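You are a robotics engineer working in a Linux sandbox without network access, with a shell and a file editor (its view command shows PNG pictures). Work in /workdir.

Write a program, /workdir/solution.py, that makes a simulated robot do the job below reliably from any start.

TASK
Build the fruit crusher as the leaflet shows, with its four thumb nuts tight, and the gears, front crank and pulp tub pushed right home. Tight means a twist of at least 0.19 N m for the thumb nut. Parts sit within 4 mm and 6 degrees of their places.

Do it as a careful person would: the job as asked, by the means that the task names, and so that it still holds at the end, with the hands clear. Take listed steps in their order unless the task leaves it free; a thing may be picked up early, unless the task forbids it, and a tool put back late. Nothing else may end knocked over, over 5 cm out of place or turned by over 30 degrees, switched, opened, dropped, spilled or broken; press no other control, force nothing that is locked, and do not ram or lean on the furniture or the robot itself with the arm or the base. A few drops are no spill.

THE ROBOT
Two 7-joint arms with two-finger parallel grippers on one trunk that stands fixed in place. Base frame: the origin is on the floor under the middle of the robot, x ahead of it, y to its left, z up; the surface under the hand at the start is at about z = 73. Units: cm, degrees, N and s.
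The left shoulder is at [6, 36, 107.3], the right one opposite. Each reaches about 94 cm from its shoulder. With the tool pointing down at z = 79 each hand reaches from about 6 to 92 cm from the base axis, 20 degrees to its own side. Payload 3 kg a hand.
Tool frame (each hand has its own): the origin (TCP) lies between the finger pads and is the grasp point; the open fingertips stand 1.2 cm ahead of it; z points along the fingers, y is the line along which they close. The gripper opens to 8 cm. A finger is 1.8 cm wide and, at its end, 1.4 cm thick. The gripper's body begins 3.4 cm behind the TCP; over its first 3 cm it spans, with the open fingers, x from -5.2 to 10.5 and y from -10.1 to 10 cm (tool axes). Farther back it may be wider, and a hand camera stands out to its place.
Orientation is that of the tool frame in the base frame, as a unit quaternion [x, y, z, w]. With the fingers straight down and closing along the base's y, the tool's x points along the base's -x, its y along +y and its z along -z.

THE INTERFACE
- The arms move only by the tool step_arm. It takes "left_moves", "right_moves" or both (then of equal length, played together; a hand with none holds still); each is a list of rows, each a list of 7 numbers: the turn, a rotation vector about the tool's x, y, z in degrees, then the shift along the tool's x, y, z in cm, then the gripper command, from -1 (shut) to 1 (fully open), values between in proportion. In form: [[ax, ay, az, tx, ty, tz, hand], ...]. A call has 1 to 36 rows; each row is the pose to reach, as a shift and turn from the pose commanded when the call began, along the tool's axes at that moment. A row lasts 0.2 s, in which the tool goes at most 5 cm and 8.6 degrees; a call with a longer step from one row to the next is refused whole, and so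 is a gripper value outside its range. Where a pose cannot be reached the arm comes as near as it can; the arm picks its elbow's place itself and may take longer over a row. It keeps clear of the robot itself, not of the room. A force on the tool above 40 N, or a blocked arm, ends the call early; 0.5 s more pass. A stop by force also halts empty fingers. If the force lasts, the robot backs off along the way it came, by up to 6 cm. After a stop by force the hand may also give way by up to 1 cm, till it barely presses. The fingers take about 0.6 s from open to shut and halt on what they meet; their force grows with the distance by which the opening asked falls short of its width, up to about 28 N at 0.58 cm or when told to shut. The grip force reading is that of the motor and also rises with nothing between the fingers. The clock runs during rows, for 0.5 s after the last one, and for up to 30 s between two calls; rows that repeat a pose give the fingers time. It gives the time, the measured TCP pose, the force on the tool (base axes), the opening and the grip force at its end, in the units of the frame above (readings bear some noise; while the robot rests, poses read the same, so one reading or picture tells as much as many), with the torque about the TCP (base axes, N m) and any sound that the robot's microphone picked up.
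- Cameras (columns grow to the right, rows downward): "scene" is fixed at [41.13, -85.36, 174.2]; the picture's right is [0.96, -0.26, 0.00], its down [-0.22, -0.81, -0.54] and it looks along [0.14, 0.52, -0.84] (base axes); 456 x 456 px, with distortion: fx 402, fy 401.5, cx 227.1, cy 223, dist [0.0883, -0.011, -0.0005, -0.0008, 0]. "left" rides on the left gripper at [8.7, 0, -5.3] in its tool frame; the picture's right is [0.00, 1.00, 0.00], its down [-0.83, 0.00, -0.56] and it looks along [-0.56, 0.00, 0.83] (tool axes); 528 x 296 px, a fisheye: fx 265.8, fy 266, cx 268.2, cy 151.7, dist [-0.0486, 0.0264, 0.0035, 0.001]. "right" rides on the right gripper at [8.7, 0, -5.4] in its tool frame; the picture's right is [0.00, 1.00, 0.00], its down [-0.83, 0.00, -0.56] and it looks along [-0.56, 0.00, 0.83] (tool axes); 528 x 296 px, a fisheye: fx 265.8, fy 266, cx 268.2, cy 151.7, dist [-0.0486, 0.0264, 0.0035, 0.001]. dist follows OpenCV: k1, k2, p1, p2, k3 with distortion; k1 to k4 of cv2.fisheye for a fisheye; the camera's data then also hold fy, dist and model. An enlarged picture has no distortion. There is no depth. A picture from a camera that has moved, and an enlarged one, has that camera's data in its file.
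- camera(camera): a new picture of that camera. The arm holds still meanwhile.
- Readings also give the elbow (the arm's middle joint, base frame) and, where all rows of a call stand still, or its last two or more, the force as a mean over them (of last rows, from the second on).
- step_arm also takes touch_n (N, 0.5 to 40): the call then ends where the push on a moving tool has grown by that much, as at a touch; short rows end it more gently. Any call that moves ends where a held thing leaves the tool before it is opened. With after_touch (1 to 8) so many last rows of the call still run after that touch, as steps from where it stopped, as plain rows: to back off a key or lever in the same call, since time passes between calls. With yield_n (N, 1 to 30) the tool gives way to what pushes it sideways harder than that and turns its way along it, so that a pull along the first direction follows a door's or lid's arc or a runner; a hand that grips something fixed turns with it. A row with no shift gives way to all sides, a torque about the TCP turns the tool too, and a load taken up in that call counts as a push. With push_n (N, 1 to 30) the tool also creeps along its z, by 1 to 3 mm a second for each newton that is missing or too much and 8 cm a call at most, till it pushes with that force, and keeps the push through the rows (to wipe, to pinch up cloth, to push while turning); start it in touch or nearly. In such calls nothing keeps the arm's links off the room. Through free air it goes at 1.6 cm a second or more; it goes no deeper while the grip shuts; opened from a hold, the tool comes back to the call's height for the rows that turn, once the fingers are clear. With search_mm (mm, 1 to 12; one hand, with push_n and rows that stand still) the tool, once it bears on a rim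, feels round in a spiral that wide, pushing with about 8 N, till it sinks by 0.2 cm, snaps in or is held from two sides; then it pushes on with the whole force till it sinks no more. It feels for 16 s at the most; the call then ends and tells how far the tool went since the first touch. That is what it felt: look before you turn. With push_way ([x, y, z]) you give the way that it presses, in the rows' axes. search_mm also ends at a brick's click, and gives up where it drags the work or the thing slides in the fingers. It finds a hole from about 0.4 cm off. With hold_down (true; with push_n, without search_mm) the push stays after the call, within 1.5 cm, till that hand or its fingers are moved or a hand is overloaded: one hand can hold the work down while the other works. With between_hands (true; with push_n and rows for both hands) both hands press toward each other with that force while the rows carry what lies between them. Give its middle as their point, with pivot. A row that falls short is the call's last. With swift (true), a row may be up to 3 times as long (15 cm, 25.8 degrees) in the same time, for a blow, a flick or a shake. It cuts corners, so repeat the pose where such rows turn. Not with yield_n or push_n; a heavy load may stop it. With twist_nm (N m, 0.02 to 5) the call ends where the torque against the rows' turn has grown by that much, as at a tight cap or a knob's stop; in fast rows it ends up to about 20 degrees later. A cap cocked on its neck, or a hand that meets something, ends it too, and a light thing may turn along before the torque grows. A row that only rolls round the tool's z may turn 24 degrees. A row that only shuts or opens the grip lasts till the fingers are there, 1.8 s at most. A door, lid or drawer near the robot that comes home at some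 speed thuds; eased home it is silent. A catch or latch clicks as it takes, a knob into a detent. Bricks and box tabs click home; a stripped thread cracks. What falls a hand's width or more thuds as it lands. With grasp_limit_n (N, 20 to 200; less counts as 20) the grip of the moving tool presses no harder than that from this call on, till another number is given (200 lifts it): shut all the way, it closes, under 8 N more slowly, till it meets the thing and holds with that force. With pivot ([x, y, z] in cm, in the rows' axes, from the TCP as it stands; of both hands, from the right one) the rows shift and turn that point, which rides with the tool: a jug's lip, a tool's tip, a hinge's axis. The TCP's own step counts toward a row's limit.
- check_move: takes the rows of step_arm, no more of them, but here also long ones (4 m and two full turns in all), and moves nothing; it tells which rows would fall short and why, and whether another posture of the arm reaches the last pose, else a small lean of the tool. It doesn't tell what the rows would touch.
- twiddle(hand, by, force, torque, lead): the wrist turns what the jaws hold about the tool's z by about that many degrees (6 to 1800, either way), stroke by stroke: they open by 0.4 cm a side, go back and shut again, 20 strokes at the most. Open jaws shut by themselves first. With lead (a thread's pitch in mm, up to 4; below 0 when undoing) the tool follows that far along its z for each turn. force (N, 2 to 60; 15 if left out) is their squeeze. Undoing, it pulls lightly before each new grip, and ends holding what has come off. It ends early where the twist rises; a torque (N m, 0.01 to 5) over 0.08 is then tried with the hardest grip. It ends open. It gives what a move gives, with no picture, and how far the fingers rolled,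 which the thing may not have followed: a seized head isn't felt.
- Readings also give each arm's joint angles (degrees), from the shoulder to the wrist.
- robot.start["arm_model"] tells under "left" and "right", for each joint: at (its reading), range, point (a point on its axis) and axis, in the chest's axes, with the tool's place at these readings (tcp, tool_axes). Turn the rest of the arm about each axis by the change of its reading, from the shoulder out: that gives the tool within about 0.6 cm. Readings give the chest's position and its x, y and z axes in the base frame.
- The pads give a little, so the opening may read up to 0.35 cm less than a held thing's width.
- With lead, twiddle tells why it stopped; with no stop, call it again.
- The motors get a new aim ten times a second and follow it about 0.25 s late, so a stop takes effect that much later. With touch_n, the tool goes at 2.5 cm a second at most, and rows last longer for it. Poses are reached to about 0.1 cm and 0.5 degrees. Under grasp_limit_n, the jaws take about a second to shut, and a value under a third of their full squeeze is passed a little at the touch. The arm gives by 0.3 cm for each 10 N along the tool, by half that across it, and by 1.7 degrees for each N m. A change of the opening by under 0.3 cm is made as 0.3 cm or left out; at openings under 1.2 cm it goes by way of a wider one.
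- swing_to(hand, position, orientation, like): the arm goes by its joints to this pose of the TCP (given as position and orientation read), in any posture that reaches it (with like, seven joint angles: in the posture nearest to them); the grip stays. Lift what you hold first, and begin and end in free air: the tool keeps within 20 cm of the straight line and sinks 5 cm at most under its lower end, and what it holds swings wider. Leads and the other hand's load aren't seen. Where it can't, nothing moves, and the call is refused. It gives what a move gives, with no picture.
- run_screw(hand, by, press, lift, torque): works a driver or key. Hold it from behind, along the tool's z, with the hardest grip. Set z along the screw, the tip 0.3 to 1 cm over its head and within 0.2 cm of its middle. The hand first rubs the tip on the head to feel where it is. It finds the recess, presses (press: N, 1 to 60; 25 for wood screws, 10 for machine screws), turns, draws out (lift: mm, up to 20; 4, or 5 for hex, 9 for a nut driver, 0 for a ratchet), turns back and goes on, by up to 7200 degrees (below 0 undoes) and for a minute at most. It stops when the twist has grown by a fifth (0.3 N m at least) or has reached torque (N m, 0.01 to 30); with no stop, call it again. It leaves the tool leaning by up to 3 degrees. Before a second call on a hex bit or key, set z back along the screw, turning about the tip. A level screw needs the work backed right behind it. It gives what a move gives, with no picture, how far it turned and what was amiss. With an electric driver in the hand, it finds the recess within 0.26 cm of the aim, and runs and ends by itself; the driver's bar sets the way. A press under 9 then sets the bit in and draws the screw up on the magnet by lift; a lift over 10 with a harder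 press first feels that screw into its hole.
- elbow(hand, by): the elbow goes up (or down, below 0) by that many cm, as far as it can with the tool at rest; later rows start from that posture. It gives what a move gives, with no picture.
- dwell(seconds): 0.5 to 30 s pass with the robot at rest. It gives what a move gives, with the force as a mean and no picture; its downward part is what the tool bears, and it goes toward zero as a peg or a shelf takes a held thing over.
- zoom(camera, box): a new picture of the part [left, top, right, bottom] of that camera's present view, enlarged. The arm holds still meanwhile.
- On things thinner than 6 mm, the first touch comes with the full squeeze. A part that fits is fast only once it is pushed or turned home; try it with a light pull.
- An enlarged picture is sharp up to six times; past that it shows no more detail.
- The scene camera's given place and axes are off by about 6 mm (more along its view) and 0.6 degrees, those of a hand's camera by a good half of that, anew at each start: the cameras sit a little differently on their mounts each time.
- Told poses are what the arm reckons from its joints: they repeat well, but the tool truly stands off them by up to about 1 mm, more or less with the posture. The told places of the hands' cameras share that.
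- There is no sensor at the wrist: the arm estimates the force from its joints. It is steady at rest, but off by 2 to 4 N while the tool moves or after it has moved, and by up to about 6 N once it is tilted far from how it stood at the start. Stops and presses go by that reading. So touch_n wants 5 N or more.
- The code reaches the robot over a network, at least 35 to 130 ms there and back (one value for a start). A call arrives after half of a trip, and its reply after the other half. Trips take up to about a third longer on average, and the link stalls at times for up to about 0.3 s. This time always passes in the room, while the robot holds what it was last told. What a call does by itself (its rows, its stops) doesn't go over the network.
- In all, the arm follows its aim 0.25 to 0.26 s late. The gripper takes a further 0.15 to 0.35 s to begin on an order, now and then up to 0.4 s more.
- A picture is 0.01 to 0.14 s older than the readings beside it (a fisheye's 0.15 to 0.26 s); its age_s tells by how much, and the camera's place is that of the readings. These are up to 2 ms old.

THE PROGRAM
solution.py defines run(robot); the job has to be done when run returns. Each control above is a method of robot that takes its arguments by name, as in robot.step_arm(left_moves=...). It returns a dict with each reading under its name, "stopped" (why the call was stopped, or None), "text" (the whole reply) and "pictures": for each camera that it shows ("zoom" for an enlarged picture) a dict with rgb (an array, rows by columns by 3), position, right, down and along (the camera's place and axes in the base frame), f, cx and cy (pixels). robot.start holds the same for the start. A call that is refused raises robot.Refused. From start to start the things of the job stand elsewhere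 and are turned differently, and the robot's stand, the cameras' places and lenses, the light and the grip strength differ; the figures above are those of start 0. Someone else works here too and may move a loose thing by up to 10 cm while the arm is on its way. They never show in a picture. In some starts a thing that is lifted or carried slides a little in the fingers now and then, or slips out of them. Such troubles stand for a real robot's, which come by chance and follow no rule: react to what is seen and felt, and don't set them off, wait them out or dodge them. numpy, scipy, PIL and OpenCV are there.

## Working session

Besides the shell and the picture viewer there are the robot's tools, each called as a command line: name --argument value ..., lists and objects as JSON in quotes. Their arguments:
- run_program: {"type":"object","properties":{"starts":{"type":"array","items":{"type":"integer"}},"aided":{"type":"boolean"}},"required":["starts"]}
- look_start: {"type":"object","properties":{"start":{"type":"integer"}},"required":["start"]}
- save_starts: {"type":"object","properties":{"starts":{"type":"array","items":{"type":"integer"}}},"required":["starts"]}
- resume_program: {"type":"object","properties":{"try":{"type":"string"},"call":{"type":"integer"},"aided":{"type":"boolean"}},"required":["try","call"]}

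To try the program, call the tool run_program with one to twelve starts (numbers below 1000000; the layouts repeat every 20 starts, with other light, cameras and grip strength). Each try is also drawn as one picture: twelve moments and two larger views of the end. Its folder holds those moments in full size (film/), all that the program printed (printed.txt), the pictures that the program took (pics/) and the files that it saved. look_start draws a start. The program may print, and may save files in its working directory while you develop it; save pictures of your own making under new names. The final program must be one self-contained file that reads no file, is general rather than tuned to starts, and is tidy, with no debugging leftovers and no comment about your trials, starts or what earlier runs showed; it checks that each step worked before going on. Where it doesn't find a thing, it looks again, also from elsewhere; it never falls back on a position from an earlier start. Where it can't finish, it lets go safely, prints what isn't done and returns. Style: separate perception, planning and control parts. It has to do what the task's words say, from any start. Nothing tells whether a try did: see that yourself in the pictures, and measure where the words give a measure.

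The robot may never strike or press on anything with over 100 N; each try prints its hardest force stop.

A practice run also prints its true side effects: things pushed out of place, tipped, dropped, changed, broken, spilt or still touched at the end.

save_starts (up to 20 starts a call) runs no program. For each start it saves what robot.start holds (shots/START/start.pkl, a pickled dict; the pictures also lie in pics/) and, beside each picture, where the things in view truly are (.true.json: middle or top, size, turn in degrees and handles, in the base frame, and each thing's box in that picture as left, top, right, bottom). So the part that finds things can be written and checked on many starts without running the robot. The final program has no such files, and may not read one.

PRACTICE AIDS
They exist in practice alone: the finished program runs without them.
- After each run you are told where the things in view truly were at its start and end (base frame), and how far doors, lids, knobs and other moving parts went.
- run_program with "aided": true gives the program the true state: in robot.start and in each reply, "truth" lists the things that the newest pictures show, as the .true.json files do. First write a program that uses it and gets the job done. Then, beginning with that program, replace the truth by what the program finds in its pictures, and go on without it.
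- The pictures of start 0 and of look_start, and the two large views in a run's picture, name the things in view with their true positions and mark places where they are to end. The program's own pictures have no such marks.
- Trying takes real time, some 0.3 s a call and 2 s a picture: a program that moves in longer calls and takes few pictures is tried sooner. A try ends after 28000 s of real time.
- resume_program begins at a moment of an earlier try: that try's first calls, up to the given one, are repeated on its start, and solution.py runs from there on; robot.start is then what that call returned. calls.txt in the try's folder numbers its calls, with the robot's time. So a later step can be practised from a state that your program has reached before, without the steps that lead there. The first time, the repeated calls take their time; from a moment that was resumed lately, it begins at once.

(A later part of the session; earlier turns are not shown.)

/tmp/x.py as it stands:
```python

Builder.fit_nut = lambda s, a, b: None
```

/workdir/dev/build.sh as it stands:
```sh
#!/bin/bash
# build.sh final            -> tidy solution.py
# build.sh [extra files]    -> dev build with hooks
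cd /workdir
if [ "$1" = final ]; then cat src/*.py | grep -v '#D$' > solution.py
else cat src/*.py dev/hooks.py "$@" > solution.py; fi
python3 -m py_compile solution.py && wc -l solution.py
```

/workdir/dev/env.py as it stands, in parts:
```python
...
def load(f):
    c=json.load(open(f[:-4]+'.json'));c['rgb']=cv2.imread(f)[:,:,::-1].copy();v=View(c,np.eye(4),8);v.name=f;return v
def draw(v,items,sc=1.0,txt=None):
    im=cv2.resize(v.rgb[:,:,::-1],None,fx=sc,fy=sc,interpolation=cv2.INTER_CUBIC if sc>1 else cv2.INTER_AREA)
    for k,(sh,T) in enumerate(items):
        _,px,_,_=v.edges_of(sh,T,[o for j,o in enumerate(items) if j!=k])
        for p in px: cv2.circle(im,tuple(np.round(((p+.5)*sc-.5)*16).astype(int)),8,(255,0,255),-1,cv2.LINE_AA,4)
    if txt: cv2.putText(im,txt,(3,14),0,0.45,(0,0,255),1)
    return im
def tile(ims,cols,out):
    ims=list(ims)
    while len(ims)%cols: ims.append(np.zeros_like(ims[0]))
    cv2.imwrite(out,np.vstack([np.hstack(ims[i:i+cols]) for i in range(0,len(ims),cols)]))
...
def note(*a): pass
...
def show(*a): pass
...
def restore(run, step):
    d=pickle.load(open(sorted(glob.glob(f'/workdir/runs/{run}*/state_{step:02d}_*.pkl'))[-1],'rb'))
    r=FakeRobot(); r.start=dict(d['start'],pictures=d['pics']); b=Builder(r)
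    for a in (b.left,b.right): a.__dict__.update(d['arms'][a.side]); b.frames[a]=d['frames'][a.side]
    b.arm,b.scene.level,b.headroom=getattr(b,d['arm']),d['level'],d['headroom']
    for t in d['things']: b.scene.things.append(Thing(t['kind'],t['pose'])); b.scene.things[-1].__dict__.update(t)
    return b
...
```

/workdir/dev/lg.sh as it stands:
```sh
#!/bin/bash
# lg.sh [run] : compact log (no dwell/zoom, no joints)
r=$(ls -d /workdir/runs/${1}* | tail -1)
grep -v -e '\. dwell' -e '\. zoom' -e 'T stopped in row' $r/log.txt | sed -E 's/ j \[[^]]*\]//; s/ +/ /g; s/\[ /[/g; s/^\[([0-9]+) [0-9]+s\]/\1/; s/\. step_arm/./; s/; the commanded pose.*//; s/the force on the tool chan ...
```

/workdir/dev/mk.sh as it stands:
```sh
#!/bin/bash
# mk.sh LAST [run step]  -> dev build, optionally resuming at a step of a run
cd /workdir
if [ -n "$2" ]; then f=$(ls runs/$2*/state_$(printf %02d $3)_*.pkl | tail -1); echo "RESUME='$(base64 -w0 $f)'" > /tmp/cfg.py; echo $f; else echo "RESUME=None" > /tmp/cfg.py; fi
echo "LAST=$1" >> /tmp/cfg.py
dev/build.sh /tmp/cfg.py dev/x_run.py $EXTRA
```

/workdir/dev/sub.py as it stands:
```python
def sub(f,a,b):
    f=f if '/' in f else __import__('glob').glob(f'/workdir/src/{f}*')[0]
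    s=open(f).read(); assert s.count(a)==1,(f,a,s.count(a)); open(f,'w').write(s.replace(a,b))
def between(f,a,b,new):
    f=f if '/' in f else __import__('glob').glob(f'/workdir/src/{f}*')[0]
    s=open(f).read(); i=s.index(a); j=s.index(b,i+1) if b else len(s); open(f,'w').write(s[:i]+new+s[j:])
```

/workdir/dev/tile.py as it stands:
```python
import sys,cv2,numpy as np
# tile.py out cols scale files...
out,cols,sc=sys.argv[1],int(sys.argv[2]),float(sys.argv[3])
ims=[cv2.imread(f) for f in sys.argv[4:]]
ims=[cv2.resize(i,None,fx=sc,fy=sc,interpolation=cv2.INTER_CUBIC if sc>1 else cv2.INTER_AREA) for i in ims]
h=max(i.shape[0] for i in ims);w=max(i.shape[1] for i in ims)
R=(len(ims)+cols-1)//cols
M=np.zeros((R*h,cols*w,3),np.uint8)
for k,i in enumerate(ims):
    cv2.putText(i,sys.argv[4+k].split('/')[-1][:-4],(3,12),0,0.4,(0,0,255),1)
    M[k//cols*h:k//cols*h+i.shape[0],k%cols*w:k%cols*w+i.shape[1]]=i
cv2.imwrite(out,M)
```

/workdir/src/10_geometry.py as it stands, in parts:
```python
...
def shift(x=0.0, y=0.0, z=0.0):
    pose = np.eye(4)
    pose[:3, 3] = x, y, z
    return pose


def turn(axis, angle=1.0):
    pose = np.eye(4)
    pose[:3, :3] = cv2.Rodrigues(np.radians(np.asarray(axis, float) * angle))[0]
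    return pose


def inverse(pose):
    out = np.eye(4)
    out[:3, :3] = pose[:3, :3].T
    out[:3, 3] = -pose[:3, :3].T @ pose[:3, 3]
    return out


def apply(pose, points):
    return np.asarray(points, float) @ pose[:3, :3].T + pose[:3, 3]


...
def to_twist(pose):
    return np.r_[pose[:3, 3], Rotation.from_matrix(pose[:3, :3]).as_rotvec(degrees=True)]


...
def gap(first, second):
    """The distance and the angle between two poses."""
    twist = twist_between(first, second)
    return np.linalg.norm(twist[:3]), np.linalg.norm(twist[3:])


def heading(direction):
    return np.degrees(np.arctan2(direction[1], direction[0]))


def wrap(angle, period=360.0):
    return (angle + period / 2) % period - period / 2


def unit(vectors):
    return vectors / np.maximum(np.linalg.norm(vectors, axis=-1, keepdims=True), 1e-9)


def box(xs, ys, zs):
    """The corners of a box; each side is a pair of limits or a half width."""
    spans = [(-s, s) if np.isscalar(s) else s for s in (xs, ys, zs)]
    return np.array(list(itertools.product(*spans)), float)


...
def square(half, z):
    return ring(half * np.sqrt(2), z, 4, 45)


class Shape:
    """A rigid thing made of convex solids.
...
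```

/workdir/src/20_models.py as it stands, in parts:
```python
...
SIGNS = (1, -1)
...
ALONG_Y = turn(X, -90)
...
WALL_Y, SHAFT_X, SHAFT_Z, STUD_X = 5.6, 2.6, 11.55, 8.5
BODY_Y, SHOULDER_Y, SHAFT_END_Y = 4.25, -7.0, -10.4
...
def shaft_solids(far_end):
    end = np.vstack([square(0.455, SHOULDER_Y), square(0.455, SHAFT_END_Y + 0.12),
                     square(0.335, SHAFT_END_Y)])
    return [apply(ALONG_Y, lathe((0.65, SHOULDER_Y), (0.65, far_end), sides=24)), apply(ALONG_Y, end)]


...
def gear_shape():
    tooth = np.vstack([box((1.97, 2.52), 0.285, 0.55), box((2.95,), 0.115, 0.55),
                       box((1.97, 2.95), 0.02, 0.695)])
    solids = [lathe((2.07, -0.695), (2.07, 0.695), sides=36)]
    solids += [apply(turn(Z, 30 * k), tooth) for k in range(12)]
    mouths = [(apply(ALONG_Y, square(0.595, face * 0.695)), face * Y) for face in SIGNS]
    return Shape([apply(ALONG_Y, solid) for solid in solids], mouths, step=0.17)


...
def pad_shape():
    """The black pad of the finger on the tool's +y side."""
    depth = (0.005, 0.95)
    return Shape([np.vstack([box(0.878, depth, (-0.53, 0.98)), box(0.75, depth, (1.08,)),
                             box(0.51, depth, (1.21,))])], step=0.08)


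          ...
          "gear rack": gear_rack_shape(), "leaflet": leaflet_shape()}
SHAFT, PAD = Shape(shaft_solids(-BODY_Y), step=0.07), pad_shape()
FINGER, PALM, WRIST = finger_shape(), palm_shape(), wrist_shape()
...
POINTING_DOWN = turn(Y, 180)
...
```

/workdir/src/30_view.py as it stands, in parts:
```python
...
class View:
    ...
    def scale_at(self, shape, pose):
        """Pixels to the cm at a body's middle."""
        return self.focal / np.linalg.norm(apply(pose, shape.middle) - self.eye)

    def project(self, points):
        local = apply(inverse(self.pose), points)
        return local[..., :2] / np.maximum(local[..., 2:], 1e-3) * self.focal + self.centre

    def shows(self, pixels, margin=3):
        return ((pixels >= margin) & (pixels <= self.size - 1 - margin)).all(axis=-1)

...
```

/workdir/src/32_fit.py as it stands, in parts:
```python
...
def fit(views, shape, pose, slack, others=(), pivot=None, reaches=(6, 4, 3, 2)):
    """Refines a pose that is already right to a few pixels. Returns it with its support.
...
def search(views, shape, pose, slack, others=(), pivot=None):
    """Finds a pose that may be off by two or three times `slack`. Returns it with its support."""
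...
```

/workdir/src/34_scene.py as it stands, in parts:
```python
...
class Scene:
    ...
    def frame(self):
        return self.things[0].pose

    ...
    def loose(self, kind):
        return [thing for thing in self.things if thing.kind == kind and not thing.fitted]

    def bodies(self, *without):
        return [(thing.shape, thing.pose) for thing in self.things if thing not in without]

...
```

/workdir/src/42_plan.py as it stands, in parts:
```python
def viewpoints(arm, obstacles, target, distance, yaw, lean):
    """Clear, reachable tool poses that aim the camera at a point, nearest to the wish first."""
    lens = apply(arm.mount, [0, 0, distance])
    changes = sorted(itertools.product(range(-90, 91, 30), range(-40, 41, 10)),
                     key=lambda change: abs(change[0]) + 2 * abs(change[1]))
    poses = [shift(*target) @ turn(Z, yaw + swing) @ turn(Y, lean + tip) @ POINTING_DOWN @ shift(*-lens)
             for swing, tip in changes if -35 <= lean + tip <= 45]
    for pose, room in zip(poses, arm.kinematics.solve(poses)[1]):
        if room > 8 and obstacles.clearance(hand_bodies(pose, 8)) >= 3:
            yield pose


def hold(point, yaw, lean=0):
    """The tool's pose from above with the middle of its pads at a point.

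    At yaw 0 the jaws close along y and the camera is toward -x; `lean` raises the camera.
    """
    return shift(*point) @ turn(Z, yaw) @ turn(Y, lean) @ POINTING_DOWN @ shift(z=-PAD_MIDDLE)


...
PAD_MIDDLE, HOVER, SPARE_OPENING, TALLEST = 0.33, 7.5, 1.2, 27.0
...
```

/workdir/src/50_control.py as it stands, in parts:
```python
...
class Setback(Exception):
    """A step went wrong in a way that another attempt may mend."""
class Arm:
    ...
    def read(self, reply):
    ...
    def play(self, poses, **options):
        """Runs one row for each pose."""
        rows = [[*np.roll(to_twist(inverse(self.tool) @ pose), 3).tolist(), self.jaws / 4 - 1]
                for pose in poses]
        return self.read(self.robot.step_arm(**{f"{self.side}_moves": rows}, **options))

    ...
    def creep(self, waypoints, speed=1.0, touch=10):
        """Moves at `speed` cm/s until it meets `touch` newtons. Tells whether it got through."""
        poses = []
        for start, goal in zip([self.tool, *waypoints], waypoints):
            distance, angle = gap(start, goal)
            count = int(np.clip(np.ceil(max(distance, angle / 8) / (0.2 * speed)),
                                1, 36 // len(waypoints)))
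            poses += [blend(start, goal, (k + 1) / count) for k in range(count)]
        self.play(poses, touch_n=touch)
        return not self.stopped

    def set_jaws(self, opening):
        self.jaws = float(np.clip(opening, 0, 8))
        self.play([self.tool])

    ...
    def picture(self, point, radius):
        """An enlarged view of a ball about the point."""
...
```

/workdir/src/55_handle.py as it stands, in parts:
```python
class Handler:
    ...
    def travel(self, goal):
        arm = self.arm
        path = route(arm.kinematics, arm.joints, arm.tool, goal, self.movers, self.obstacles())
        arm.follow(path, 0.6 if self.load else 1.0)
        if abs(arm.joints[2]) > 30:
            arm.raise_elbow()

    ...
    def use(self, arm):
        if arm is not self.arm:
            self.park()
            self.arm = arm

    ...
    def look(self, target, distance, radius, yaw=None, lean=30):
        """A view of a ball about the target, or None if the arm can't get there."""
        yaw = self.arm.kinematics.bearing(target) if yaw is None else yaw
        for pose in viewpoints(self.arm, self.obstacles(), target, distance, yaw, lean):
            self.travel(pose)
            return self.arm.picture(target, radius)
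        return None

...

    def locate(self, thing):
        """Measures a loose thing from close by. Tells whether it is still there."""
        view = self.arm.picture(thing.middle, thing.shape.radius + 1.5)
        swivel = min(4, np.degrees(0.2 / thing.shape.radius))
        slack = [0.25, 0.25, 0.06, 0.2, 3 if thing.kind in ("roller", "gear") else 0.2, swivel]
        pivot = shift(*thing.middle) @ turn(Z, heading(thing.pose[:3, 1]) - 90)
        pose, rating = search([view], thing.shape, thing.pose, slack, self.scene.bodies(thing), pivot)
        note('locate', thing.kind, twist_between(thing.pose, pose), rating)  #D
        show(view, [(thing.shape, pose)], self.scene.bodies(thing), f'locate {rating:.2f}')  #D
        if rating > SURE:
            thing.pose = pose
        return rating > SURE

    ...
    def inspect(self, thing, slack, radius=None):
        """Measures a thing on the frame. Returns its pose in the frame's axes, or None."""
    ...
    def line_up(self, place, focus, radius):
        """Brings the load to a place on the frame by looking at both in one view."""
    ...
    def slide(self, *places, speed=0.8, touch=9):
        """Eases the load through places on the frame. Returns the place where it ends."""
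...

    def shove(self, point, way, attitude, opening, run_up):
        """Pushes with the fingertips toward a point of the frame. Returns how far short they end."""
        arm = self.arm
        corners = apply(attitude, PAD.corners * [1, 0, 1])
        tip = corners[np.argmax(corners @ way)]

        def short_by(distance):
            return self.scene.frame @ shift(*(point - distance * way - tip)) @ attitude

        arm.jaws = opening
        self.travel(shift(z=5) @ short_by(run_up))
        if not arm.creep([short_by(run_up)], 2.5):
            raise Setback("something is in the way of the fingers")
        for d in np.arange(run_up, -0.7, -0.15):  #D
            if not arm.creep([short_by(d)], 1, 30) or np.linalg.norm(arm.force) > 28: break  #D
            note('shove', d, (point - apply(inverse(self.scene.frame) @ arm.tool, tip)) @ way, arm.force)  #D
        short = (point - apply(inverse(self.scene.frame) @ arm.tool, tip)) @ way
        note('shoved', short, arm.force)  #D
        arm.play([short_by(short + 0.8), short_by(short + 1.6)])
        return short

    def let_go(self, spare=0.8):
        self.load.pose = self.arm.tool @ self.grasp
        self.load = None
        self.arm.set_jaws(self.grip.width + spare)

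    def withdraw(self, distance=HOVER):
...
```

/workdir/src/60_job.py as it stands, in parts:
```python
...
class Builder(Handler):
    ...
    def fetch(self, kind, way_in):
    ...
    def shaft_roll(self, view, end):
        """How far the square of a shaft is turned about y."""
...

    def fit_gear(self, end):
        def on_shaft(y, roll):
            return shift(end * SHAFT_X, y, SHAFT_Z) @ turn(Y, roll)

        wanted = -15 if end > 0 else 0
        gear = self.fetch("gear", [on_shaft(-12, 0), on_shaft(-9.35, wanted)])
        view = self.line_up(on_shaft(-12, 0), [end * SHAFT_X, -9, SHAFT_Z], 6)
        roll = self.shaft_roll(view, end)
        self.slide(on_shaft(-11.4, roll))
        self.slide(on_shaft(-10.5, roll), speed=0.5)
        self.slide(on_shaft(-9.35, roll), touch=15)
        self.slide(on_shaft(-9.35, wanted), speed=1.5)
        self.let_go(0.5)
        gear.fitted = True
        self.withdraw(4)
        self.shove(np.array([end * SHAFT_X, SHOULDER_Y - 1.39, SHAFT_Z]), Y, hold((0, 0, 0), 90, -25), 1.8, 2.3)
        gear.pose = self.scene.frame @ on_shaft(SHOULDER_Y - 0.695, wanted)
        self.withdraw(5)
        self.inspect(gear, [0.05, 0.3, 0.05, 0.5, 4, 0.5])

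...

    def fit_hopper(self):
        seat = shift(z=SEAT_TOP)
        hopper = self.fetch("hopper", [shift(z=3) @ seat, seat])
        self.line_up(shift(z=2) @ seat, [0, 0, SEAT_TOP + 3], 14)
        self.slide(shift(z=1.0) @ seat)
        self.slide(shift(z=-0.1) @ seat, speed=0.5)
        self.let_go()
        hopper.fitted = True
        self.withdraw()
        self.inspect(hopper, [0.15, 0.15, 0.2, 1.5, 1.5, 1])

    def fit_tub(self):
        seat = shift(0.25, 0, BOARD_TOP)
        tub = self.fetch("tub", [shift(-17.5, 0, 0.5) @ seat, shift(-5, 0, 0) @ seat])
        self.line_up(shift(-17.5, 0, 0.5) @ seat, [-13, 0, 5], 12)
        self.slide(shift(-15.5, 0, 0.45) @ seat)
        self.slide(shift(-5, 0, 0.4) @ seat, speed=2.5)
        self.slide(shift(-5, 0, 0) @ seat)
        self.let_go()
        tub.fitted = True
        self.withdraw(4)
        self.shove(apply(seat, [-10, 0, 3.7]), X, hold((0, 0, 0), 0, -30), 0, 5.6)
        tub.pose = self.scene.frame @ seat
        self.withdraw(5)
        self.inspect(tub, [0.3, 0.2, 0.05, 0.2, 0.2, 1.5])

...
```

View /workdir/view/a.png

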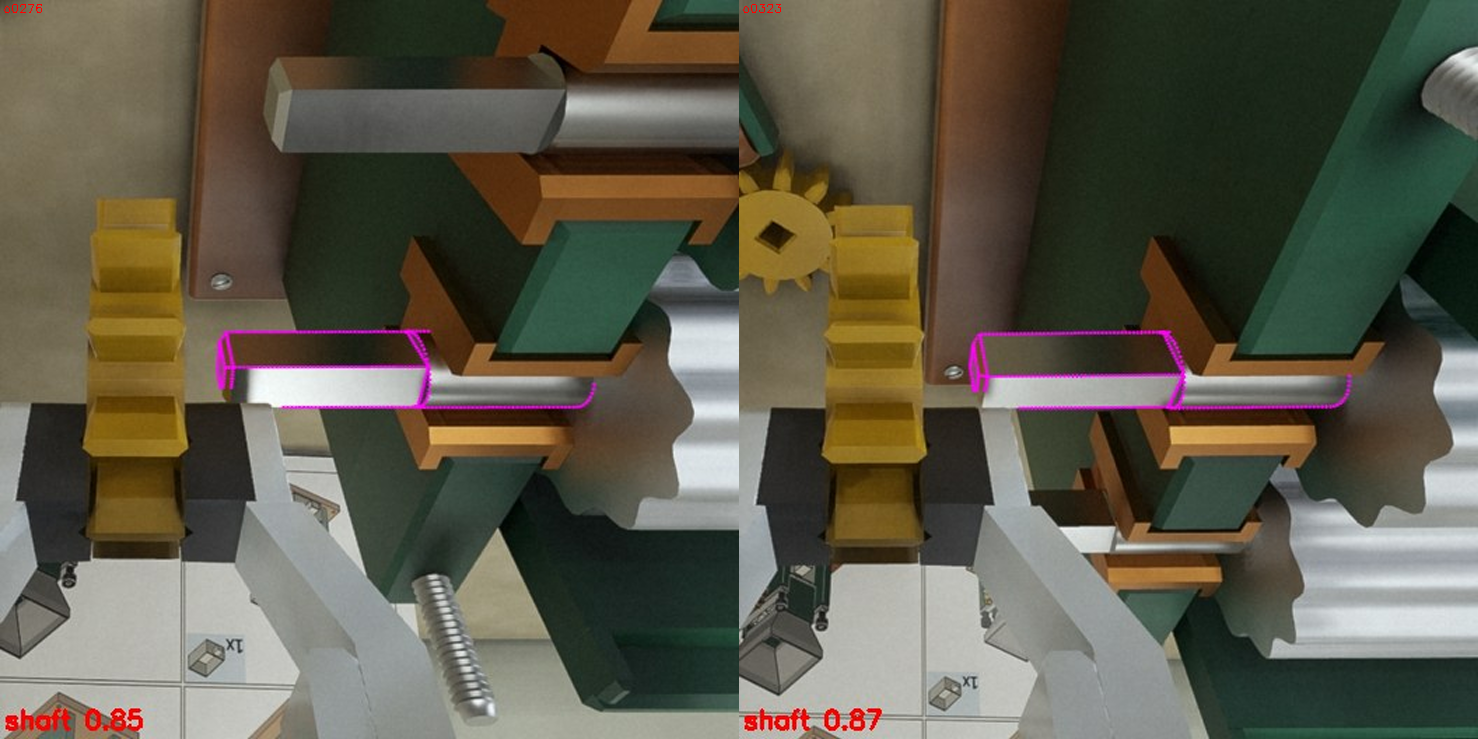

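```bash
cd /workdir && ls runs; cat > /tmp/t.py <<'E'
exec(open('/workdir/dev/env.py').read())
b=restore('022',13)
rack=[t for t in b.scene.things if t.kind=='gear rack'][0]; gears=[t for t in b.scene.things if t.kind=='gear']
print(to_twist(rack.pose),[to_twist(g.pose) for g in gears])
ims=[]
for run in ['013','014','012','005','006']:
  for r in glob.glob(f'/workdir/runs/{run}_start*8'):
    for f in sorted(glob.glob(r+'/pics/*_zoom.png')):
        v=load(f); p=v.project(gears[0].middle)
        if v.shows(p,30) and apply(inverse(v.pose),gears[0].middle)[2]>0:
            s=v.scale_at(gears[0].shape,gears[0].pose); d=unit(v.eye-gears[0].middle)
            print(f,p.round(),round(s,1),d.round(2))
E
python3 /tmp/t.py
```

```text
002_start1
003_start8
004_start8
005_start8
006_start8
007_start8
008_start0
008_start13
008_start17
008_start18
009_start17
010_start37
010_start38
011_start22
011_start27
011_start32
012_start22
012_start27
013_start28
014_start28
015_start28
016_start28
017_start28
018_start28
019_start28
020_start28
021_start28
022_start28
[ 39.75648142 -46.13451631  73.01956219   0.01873701  -0.06491717 178.91646605] [array([ 39.70624899, -48.83699409,  77.08760725,  23.37375346,  -0.2852086 , 177.39772253]), array([ 39.80836277, -43.43796108,  77.09151482,  23.37375346,  -0.2852086 , 177.39772253])]
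/workdir/runs/013_start28/pics/005_zoom.png [ 49. 159.] 4.7 [0.1  0.6  0.79]
/workdir/runs/014_start28/pics/005_zoom.png [ 49. 157.] 4.7 [0.1  0.6  0.79]
/workdir/runs/014_start28/pics/036_zoom.png [165. 196.] 10.8 [0.09 0.19 0.98]
/workdir/runs/006_start8/pics/021_zoom.png [243. 266.] 64.8 [-0.04 -0.89  0.46]
/workdir/runs/006_start8/pics/023_zoom.png [246. 157.] 40.4 [-0.02  0.12  0.99]
/workdir/runs/006_start8/pics/026_zoom.png [161. 277.] 40.0 [-0.57  0.11  0.81]
/workdir/runs/006_start8/pics/075_zoom.png [210. 112.] 4.8 [0.15 0.91 0.4 ]
/workdir/runs/006_start8/pics/080_zoom.png [209. 112.] 4.8 [0.15 0.91 0.4 ]
```

```bash
cd /workdir && cat > /tmp/t.py <<'E'
exec(open('/workdir/dev/env.py').read())
b=restore('022',13)
rack=[t for t in b.scene.things if t.kind=='gear rack'][0]; gears=[t for t in b.scene.things if t.kind=='gear']
ims=[]
for f in ['runs/006_start8/pics/021_zoom.png','runs/006_start8/pics/026_zoom.png']:
    v=load('/workdir/'+f); v.screens=[]
    P=[search([v],g.shape,g.pose,[.4,.4,.3,.5,2,1],[],g.pose) for g in gears]
    print([p[1] for p in P])
    ims.append(draw(v,[(g.shape,p[0]) for g,p in zip(gears,P)],1.4))
tile(ims,2,'/workdir/view/a.png')
E
python3 /tmp/t.py
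```

```text
[np.float64(0.6921289808224773), np.float64(0.44564167562165835)]
[np.float64(0.7389487264082036), np.float64(0.7623860824234625)]
```

View /workdir/view/a.png

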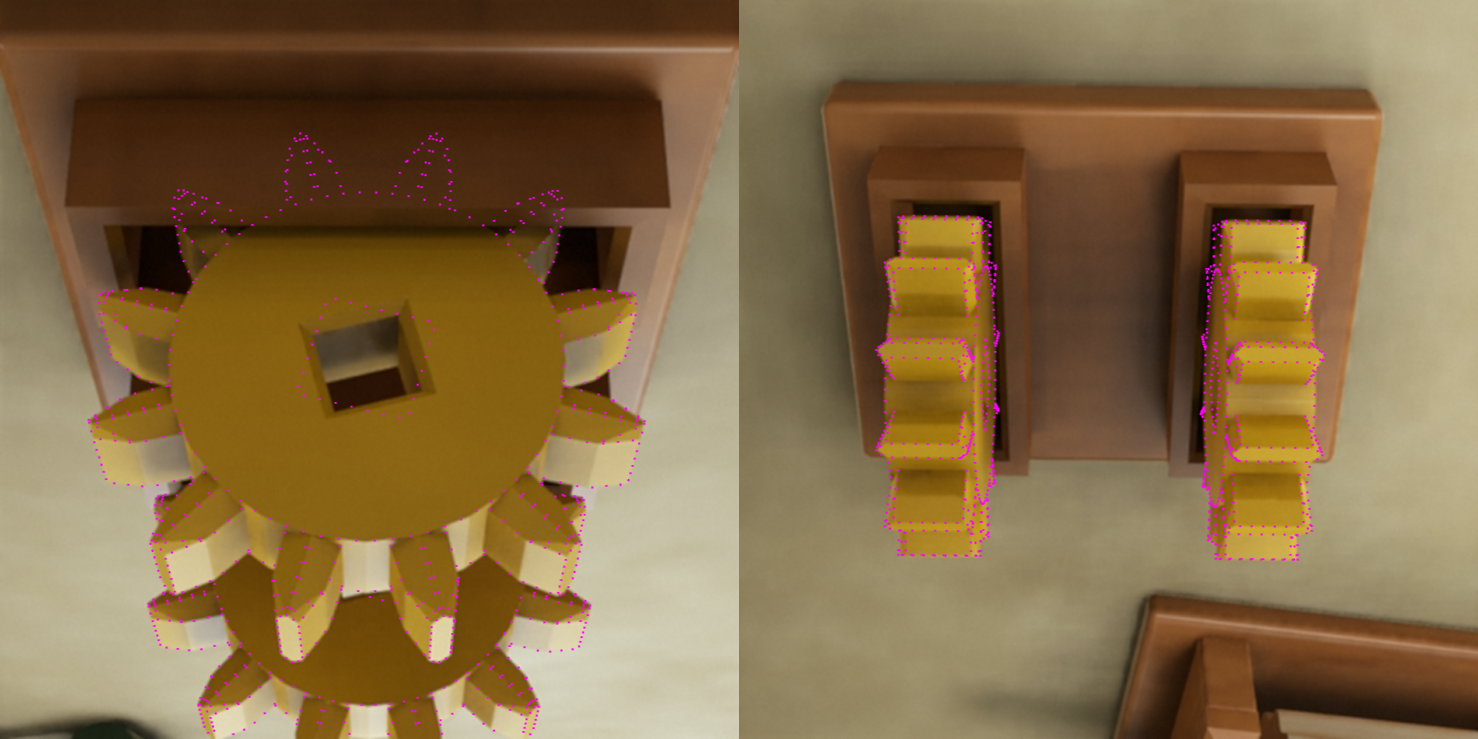

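```bash
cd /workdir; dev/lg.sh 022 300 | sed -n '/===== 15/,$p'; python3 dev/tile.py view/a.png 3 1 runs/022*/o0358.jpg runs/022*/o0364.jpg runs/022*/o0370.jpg
```

```text
355 ===== 15 crank ()
355 move right crank [50.49 -23.05 74.1 ] 2.223
356 . r 7 [-4.57 24.65 -19.59 5.58 6.34 5.67 -0.15] p [46.31 -21.61 82.07] F [-1. -3.3 -0.7] w 3.35 g 0.0 
358 locate crank [-0.08 -0.21 -0.06 0.05 -0.04 -4.29] 0.64
359 . r 5 [-0.09 0.18 4.32 0.26 0.27 3.59 -0.15] p [46.21 -21.94 78.44] F [-0.3 -2.1 2.2] w 3.35 g 0.1 
360 . r 10 [-0.1 0.18 0.38 -0.03 0.07 3.96 -0.15] {'touch_n': 10} p [46.09 -21.91 74.51] F [-0.8 -1.9 -0.1] w 3.35 g 0.1 
361 . r 1 [0. 0. 0. 0. 0. 0. -1.] p [46.08 -21.97 74.51] F [-0.7 -2.2 -0.3] w 2.09 g 25.9 
362 . r 7 [0. 0. 0. 0. 0.04 -5. -1. ] p [46.06 -21.98 79.47] F [0.3 -2.3 -3.5] w 2.09 g 26.3 
364 load crank [-0.04 -0.12 -0.06 0.87 -0.43 0.35] 0.699
365 . r 10 [-0.5 0.14 14.86 -2.44 -7.22 -9.49 -1. ] p [52.37 -17.68 88.97] F [0.1 -1.1 0.8] w 2.09 g 25.6 
367 load crank [-0.12 -0.14 -0.02 0.65 -0.01 0.14] 0.764
367 frame [-0.08 0.07 0.09 -0.31 -0.18 -0.17] 0.61
367 line up [-0. -0.06 -1.46 0.08 -0. -0.2 ]
368 . r 4 [0. -0.08 0.2 0.06 -0.01 1.46 -1. ] {'touch_n': 10} p [52.4 -17.8 87.48] F [0. -2. 0.7] w 2.09 g 26.1 
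370 load crank [-0.14 -0.15 -0.05 0.66 -0.1 0.11] 0.661
370 frame [-0.02 0.09 0.12 -0.48 -0.06 -0.04] 0.631
370 line up [0.01 0.04 0.05 -0.17 0.13 -0.09]
370 shaft [0. 0. 0. -0. -0. -0.] 0.0
371 . r 7 [-0.13 0.17 0.1 -0.23 -0.03 2.45 -1. ] {'touch_n': 9} p [52.42 -17.59 85.06] F [-0.4 -1.8 0. ] w 2.09 g 25.5 
371 slide [0.01 -0.04 0.04 0.17 -0.13 0.09] None
372 . r 5 [-0.13 0.17 0.1 -0.64 0.01 0.04 -1. ] {'touch_n': 9} p [52.41 -16.92 85.05] F [0.3 -4.1 -1.4] w 2.09 g 25.6 
372 slide [0.01 0.02 0.03 -0.16 0.19 -0.39] None
373 . r 8 [0.19 -0.15 -0.39 -0.77 0. 0.03 -1. ] {'touch_n': 9} p [52.43 -16.17 84.97] F [-1. -4.3 0. ] w 2.09 g 25.7 
373 slide [0.02 -0.02 -0.04 0.09 0.11 0.09] None
374 . r 9 [0.11 0.09 0.1 -1.32 0.02 -0.04 -1. ] {'touch_n': 15} p [52.47 -15.32 84.96] F [-0.5 -15.9 -0.7] w 2.09 g 26.0 
374 slide [0.07 -0.48 -0.06 -0.4 -0.05 -0.39] None
375 . r 1 [0. 0. 0. 0. 0. 0. -0.25] p [52.48 -15.32 84.96] F [-0.9 -3.8 0.1] w 2.99 g 0.1 
376 . r 6 [0. 0. 0. 0. 0. -5. -0.25] p [52.45 -14.73 90. ] F [-0.6 -1.7 -1.8] w 2.99 g 0.0 
```

View /workdir/view/a.png

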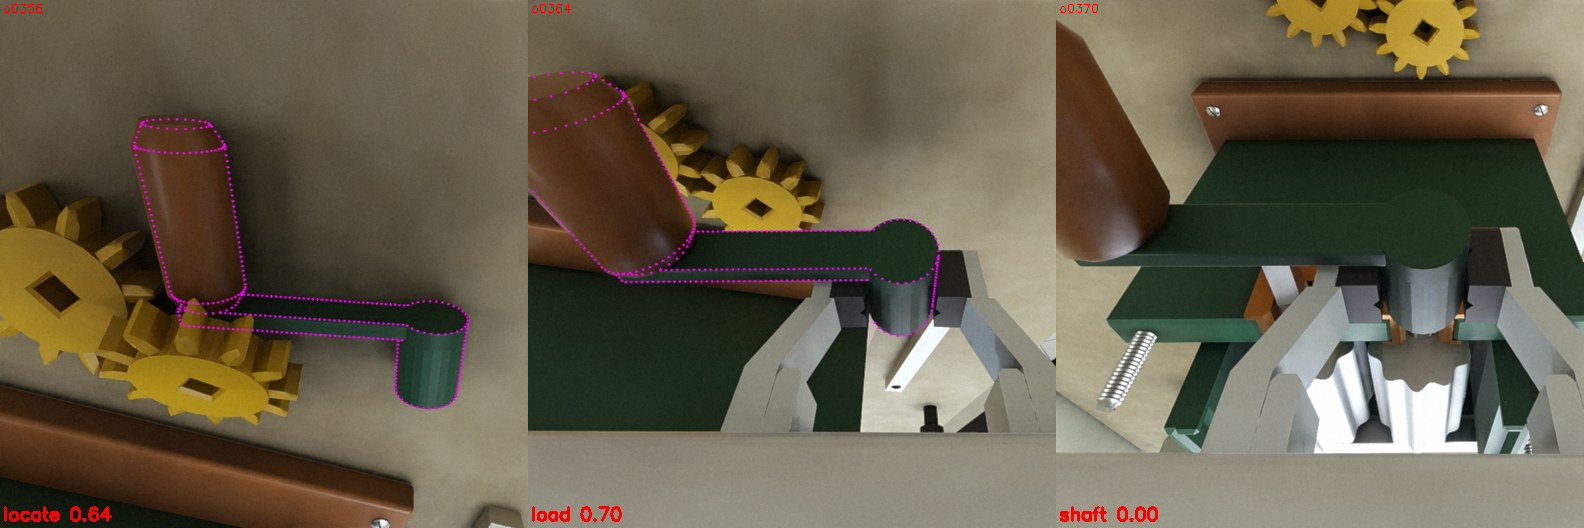

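```bash
cd /workdir && cat > /tmp/e.py <<'E'
exec(open('/workdir/dev/sub.py').read())
sub('20','''    mouths = [(apply(ALONG_Y, square(0.595, face * 0.695)), face * Y) for face in SIGNS]
    return Shape([apply(ALONG_Y, solid) for solid in solids], mouths, step=0.17)
''','''    return Shape([apply(ALONG_Y, solid) for solid in solids], step=0.17)


def bore_shape():
    """The two mouths of a gear's square hole."""
    mouths = [(apply(ALONG_Y, square(0.595, face * 0.695)), face * Y) for face in SIGNS]
    return Shape([box(0.03, 0.03, 0.03)], mouths, step=0.06)
''')
sub('20','SHAFT, PAD = Shape(shaft_solids(-BODY_Y), step=0.07), pad_shape()','SHAFT, BORE, PAD = Shape(shaft_solids(-BODY_Y), step=0.07), bore_shape(), pad_shape()')
sub('50','''        self.play(poses, touch_n=touch)
        return not self.stopped
''','''        self.play(poses, touch_n=touch)
        if not self.stopped and gap(self.tool, poses[-1])[0] > 0.25:
            self.play([self.tool @ inverse(poses[-1]) @ self.tool])
            return False
        return not self.stopped
''')
between('55','    def shove(','    def let_go','''    def shove(self, point, way, attitude, opening, run_up, force=30):
        """Pushes with the fingertips toward a point of the frame. Returns how far short they end."""
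        arm = self.arm
        corners = PAD.corners * [1, 0, 1]
        tip = corners[np.argmax(apply(attitude, corners) @ way)]

        def short_by(distance):
            return self.scene.frame @ shift(*(point - distance * way)) @ attitude @ shift(*-tip)

        arm.jaws = opening
        self.travel(shift(z=5) @ short_by(run_up))
        if not arm.creep([short_by(run_up)], 2.5):
            raise Setback("something is in the way of the fingers")
        arm.creep([short_by(0.3)], 1.5, 8)
        note('shove', (point - apply(inverse(self.scene.frame) @ arm.tool, tip)) @ way, arm.force)  #D
        arm.creep([short_by(-1.6)], 0.45, force)
        short = (point - apply(inverse(self.scene.frame) @ arm.tool, tip)) @ way
        note('shoved', short, arm.force)  #D
        arm.play([short_by(short + 0.6), short_by(short + 1.2)])
        return short

''')
between('60','    def fit_gear(','    def fit_hopper','''    def read_bore(self, gear):
        """Finds how a gear's square hole is turned, which its twelve teeth don't tell."""
        axis = heading(gear.pose[:3, 1])
        bearing = self.arm.kinematics.bearing(gear.middle)
        for yaw in sorted((axis, axis + 180), key=lambda yaw: abs(wrap(yaw - bearing))):
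            view = self.look(gear.middle, 22, 4.5, yaw, -5)
            if view and self.locate(gear, view):
                others = self.scene.bodies(gear)
                poses = [gear.pose @ turn(Y, roll) for roll in (0, 30, 60)]
                ratings = [fit([view], BORE, pose, [0.04] * 3 + [0.1, 1, 0.1], others, pose)[1]
                           for pose in poses]
                note('bore', np.array(ratings))  #D
                show(view, [(BORE, poses[np.argmax(ratings)])], others, 'bore')  #D
                if max(ratings) > np.median(ratings) + 0.2:
                    gear.pose = poses[np.argmax(ratings)]
                    return
        raise Setback("the gear's hole can't be made out")

    def fit_gear(self, end):
        def on_shaft(y, roll):
            return shift(end * SHAFT_X, y, SHAFT_Z) @ turn(Y, roll)

        wanted = -15 if end > 0 else 0
        self.use(self.right)
        for gear in self.scene.loose("gear")[:2 * (end > 0)]:
            self.read_bore(gear)
        gear = self.fetch("gear", [on_shaft(-12, 0), on_shaft(-9.35, wanted)])
        view = self.line_up(on_shaft(-12, 0), [end * SHAFT_X, -9, SHAFT_Z], 6)
        roll = self.shaft_roll(view, end)
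        self.slide(on_shaft(-11.4, roll))
        self.slide(on_shaft(-10.5, roll), speed=0.5)
        self.slide(on_shaft(-9.35, roll))
        self.slide(on_shaft(-9.35, wanted), speed=1.5)
        self.let_go(0.5)
        gear.fitted = True
        self.withdraw(4)
        self.inspect(gear, [0.05, 0.3, 0.05, 0.5, 4, 0.5])
        self.shove(np.array([end * SHAFT_X, SHOULDER_Y - 1.39, SHAFT_Z]), Y, tilted(90, -25), 1.8, 2.3)
        gear.pose = self.scene.frame @ on_shaft(SHOULDER_Y - 0.695, wanted)
        self.withdraw(5)
        self.inspect(gear, [0.05, 0.3, 0.05, 0.5, 4, 0.5])

    def fit_crank(self):
        def on_shaft(y, roll):
            return shift(-SHAFT_X, y, SHAFT_Z) @ turn(Y, roll)

        roll = self.shaft_roll(self.look(apply(self.scene.frame, [-SHAFT_X, -9.5, SHAFT_Z]), 19, 4, 60, -5), -1)
        crank = self.fetch("crank", [on_shaft(-11.5, 0), on_shaft(-8.6, 0)])
        self.line_up(on_shaft(-11.5, roll), [-SHAFT_X + 2, -11, SHAFT_Z], 8)
        self.slide(on_shaft(-10.7, roll))
        self.slide(on_shaft(-9.9, roll), speed=0.5)
        self.slide(on_shaft(-8.3, roll), touch=12)
        self.let_go()
        crank.fitted = True
        self.withdraw(5)
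        self.inspect(crank, [0.05, 0.3, 0.05, 0.5, 30, 0.5])
        self.shove(np.array([-SHAFT_X, SHOULDER_Y - 1.39 - 2.9, SHAFT_Z]), Y, tilted(90, -25), 0, 1.7)
        self.withdraw(5)
        self.inspect(crank, [0.05, 0.3, 0.05, 0.5, 30, 0.5])

''')
sub('60','hold((0, 0, 0), 0, -30), 0, 5.6','tilted(0, -30), 0, 5.6')
sub('55','''    def locate(self, thing):
        """Measures a loose thing from close by. Tells whether it is still there."""
        view = self.arm.picture(thing.middle, thing.shape.radius + 1.5)''','''    def locate(self, thing, view=None):
        """Measures a loose thing from close by. Tells whether it is still there."""
        view = view or self.arm.picture(thing.middle, thing.shape.radius + 1.5)''')
between('42','def hold(','Grip = ','''def tilted(yaw, lean=0):
    """The tool's attitude from above.

    At yaw 0 the jaws close along y and the camera is toward -x; `lean` raises the camera.
    """
    return turn(Z, yaw) @ turn(Y, lean) @ POINTING_DOWN


def hold(point, yaw, lean=0):
    """The tool's pose with the middle of its pads at a point."""
    return shift(*point) @ tilted(yaw, lean) @ shift(z=-PAD_MIDDLE)


''')
sub('42','turn(Z, yaw + swing) @ turn(Y, lean + tip) @ POINTING_DOWN @ shift(*-lens)','tilted(yaw + swing, lean + tip) @ shift(*-lens)')
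E
python3 /tmp/e.py; echo "Builder.fit_nut = lambda s,a,b: None">/tmp/x.py; EXTRA=/tmp/x.py dev/mk.sh 17 020_start28 10
```

```text
runs/020_start28/state_10_261.pkl
1678 solution.py
```

resume_program --try "020_start28" --call 261 --aided true

```text
start 28: the program ran to its end; ended at 873 s after 162 calls; force stops 0; side effects: none; picture: runs/023_start28/film.png
truly, at the start (base frame, cm): bearing block middle [49.1, 37.2, 74.3], turned 121.0 degrees; bearing block middle [45.7, 22.5, 74.3], turned -132.0 degrees; bearing block middle [30.6, 1.1, 74.3], turned -174.0 degrees; bearing block middle [42.4, 11.4, 74.3], turned 41.0 degrees; fluted roller middle [52.5, -40.0, 76.6], turned -9.0 degrees; gear middle [39.6, -43.6, 77.1], turned -1.0 degrees; keeper bar middle [35.2, -2.8, 73.5], turned -5.0 degrees; fluted roller middle [60.8, -41.4, 76.6], turned 171.0 degrees; gear middle [39.5, -49.0, 77.1], turned -1.0 degrees; keeper bar middle [39.5, -5.0, 73.5], turned 0.0 degrees; crank middle [50.3, -23.2, 74.1], turned 20.0 degrees; hopper middle [72.9, 34.3, 76.9], turned -160.0 degrees; pulp tub middle [58.8, 14.7, 75.5], turned 108.0 degrees; thumb nut middle [34.1, 34.0, 74.6], turned -86.0 degrees; thumb nut middle [32.4, 28.1, 74.6], turned -77.0 degrees; thumb nut middle [43.9, 29.4, 74.6], turned -90.0 degrees
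truly, at the end (base frame, cm): bearing block middle [52.4, -10.6, 84.2], turned -90.0 degrees; bearing block middle [57.6, -10.6, 84.2], turned 90.0 degrees; fluted roller middle [52.5, -6.6, 84.5], turned 180.0 degrees; gear middle [57.6, -12.6, 84.5], turned 0.0 degrees; keeper bar middle [55.0, 0.6, 86.0], turned -90.0 degrees; fluted roller middle [57.5, -6.6, 84.5], turned 0.0 degrees; gear middle [52.5, -12.5, 84.5], turned 180.0 degrees; keeper bar middle [39.5, -5.0, 73.5], turned 0.0 degrees; crank middle [53.0, -17.2, 81.1], turned 2.0 degrees; hopper middle [55.1, -5.1, 91.4], turned -90.0 degrees; pulp tub middle [53.4, -5.0, 77.1], turned -90.0 degrees; thumb nut middle [32.4, 28.1, 74.6], turned -77.0 degrees; thumb nut middle [43.9, 29.4, 74.6], turned -90.0 degrees; thumb nut middle [33.2, 12.0, 74.6], turned -60.0 degrees; roller rest middle [57.1, -40.2, 74.9], turned -100.0 degrees; gear rest middle [39.5, -46.3, 74.3], turned -91.0 degrees
```

```bash
cd /workdir && dev/lg.sh 023 200 | grep -v -E '^[0-9]+ \. [lr] ' | grep -v -E '^[0-9]+ (frame|line up)'
```

```text
261 ===== 10 nut (-1, 1)
261 ===== 11 nut (1, -1)
261 ===== 12 nut (-1, -1)
261 ===== 13 gear (1,)
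265 locate gear [-0.05 -0.17 0.02 0.06 -0.13 0.03] 0.85
265 bore [0.13 0.59 0.16]
268 locate gear [-0.03 -0.17 0.05 0.08 -0.13 -0.02] 0.843
268 bore [0.1 0.49 0.08]
268 move right gear [39.78 -43.61 77.14] 2.097
270 . elbow r 0 {'by': 30} p [39.73 -43.69 86.73] F [0.6 -0.8 0. ] w 2.59 g 0.0 
270 T right hand out of reach, approached as far as the arm can: row 1
272 locate gear [0.04 0.09 0.01 0.09 0.38 0.08] 0.908
278 load gear [0.02 0.05 -0.03 0.14 0.14 -0.06] 0.894
281 load gear [0. 0.07 -0.06 0.05 -0.02 0.04] 0.828
284 load gear [-0.02 0.01 -0.04 0.2 0.05 0.26] 0.809
284 shaft [0.11 -0.08 -0.04 0.02 -8.15 -0.02] 0.784
285 slide [-0.05 -0.03 -0.05 0.32 0.19 0.07] None
286 slide [-0.01 0.01 -0.03 -0.04 -0.15 0.02] None
287 slide [0.04 -0.04 -0.01 -0.04 -0.15 0.02] None
288 slide [-0.03 0.12 0.04 0.08 0.28 -0.02] None
292 inspect gear [2.58 -9.23 11.53 0.21 -6.29 0.05] 0.791
295 shove 0.262 [-0.2 -3.5 -1.8]
296 shoved 0.039 [-0.2 -5.5 -2.7]
300 inspect gear [2.6 -7.62 11.53 0.34 -7.41 0.19] 0.803
300 ===== 14 gear (-1,)
300 move right gear [39.66 -49. 77.11] 2.261
303 locate gear [0.06 0.09 0.08 0.08 0.53 0.06] 0.915
309 load gear [0.02 0.03 0.11 -0.05 -0.41 -0.24] 0.851
312 load gear [0.03 0.04 0.05 -0.1 -0.61 -0.16] 0.86
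315 load gear [0.02 0.02 0.04 -0.21 -0.52 -0.19] 0.775
315 shaft [0.06 0.18 -0.04 0.15 1.64 0.11] 0.799
316 slide [0.02 -0.05 0.02 0.01 -0.24 0.23] None
317 slide [0.02 0.07 -0.05 0.24 0.23 0.2 ] None
318 slide [-0.03 -0.07 0.02 -0.15 0.12 -0.22] None
319 slide [-0.03 0.08 -0.02 0.24 -0.11 0.2 ] None
323 inspect gear [-2.67 -9.34 11.53 -0.36 -3.82 0.05] 0.828
326 shove 0.288 [-0.5 -3. -1.7]
327 shoved 0.061 [-0.3 -5.8 -1.7]
331 inspect gear [-2.65 -7.62 11.54 -0.12 -6.39 -0.19] 0.81
331 ===== 15 crank ()
334 shaft [-0.04 0.2 0.02 0.02 -6.53 0.16] 0.844
334 move right crank [50.49 -23.05 74.1 ] 1.458
337 locate crank [-0.11 -0.03 0.03 0.18 -0.39 -0.05] 0.757
343 load crank [-0.03 -0.14 0.04 0.1 0.17 0.78] 0.731
346 load crank [-0.18 -0.13 0.09 -0.09 0.23 0.41] 0.705
349 load crank [-0.13 -0.11 0.05 -0.36 0.12 0.12] 0.615
350 slide [-0.03 -0.02 -0.05 -0.02 0.2 0.03] None
351 slide [-0. -0.03 0.08 -0.02 0.03 -0.05] None
353 slide [0.01 -0.32 -0.07 -0.28 0.28 -0.28] None
357 inspect crank [-2.48 -8.88 11.54 0.88 82.2 -0.19] 0.71
360 shove 0.696 [0.4 -4.5 -0.8]
361 shoved 0.092 [0.3 -5.3 -1.5]
365 inspect crank [-2.44 -8.26 11.58 1.23 80.36 -0.12] 0.669
365 ===== 16 hopper ()
365 move left hopper [72.74 34.41 76.9 ] 0.552
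370 locate hopper [0.17 -0.02 -0.05 -0.14 -0.05 0.05] 0.891
376 load hopper [0.06 -0. 0.05 -0.37 -0.09 -0.01] 0.865
380 load hopper [0.11 -0.08 0.07 -0.51 -0.03 -0.03] 0.825
383 load hopper [0.1 -0.1 0.06 -0.51 0.08 -0.01] 0.83
384 slide [-0.03 0.07 -0.01 0.21 0.14 -0.21] None
385 slide [0.03 0.02 0.18 -0.2 0.06 -0.21] None
389 inspect hopper [0.08 0.05 14.55 -0.48 0.05 0.14] 0.833
389 ===== 17 tub ()
389 move left tub [58.68 14.86 75.53] 3.583
392 locate tub [0.17 -0.08 -0.08 0.04 0.15 0.03] 0.793
398 load tub [-0.09 -0.01 0.02 0.01 -0.54 0.02] 0.702
403 load tub [0.02 -0.02 -0.01 -0.27 -0.42 -0.14] 0.681
406 load tub [0.12 -0.05 -0.04 -0.22 -0.93 0.01] 0.603
409 load tub [0.22 0.01 -0.06 -0.37 -1.21 0.04] 0.69
410 slide [-0.02 -0.11 0.06 -0.14 -0.22 -0.17] None
411 slide [0. 0.14 -0.09 -0.06 0.12 0.29] None
412 slide [0.03 0.01 0.13 0.2 -0.34 -0.03] None
417 shove 0.349 [-3.2 1.5 0.9]
419 shoved -0.446 [-5.6 -0.9 1.3]
423 inspect tub [0.16 -0.01 1.61 0.09 -0.26 -0.02] 0.783
```

View /workdir/runs/023_start28/film.png

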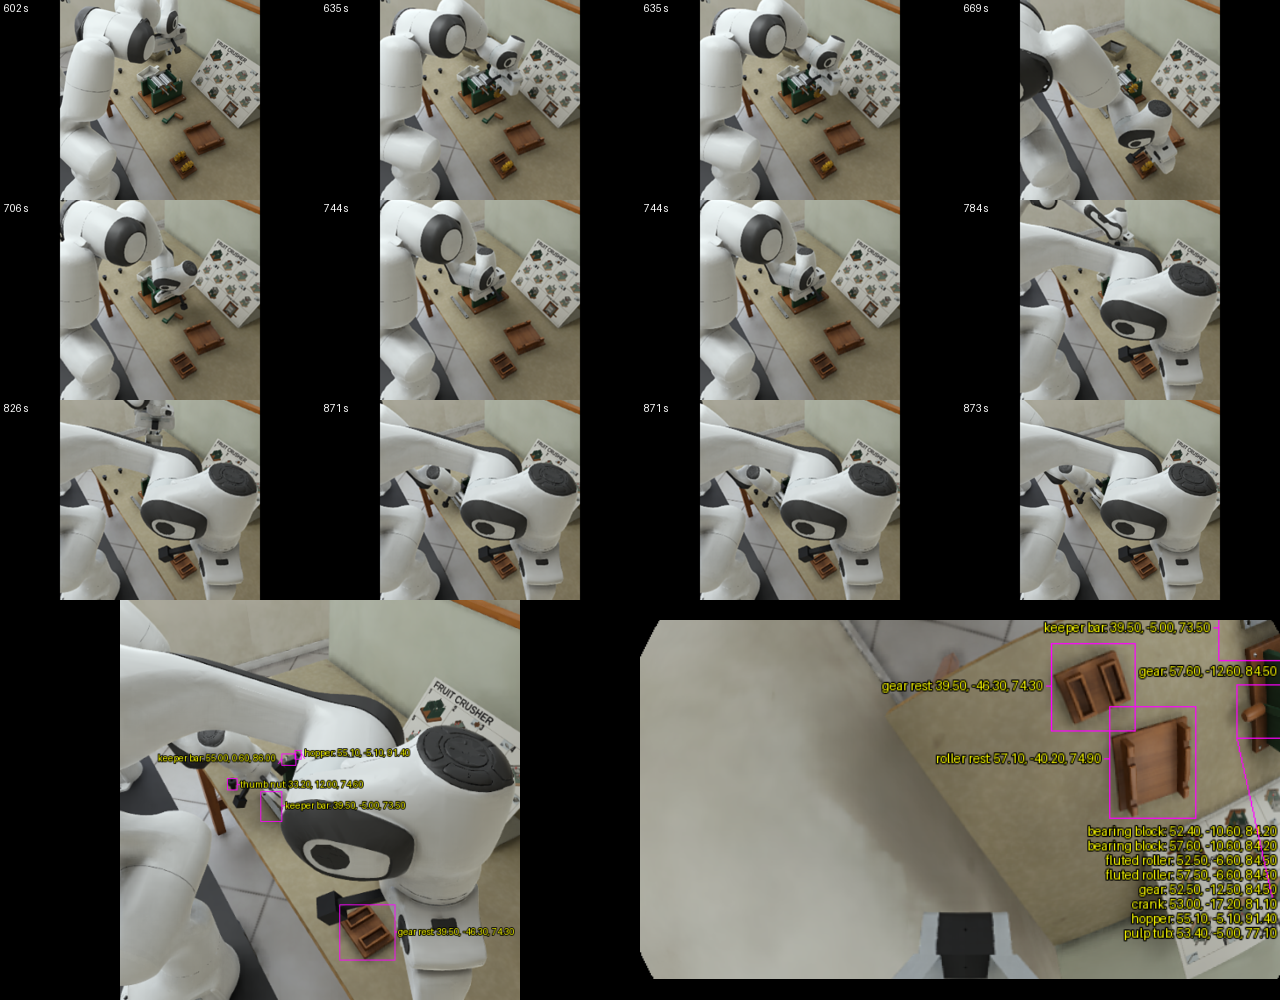

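```bash
cd /workdir; dev/mk.sh 0; python3 dev/tile.py view/a.png 3 1 runs/023*/o0331.jpg runs/023*/o0365.jpg runs/023*/o0383.jpg runs/023*/o0389.jpg runs/023*/o0409.jpg runs/023*/o0423.jpg
```

```text
1677 solution.py
```

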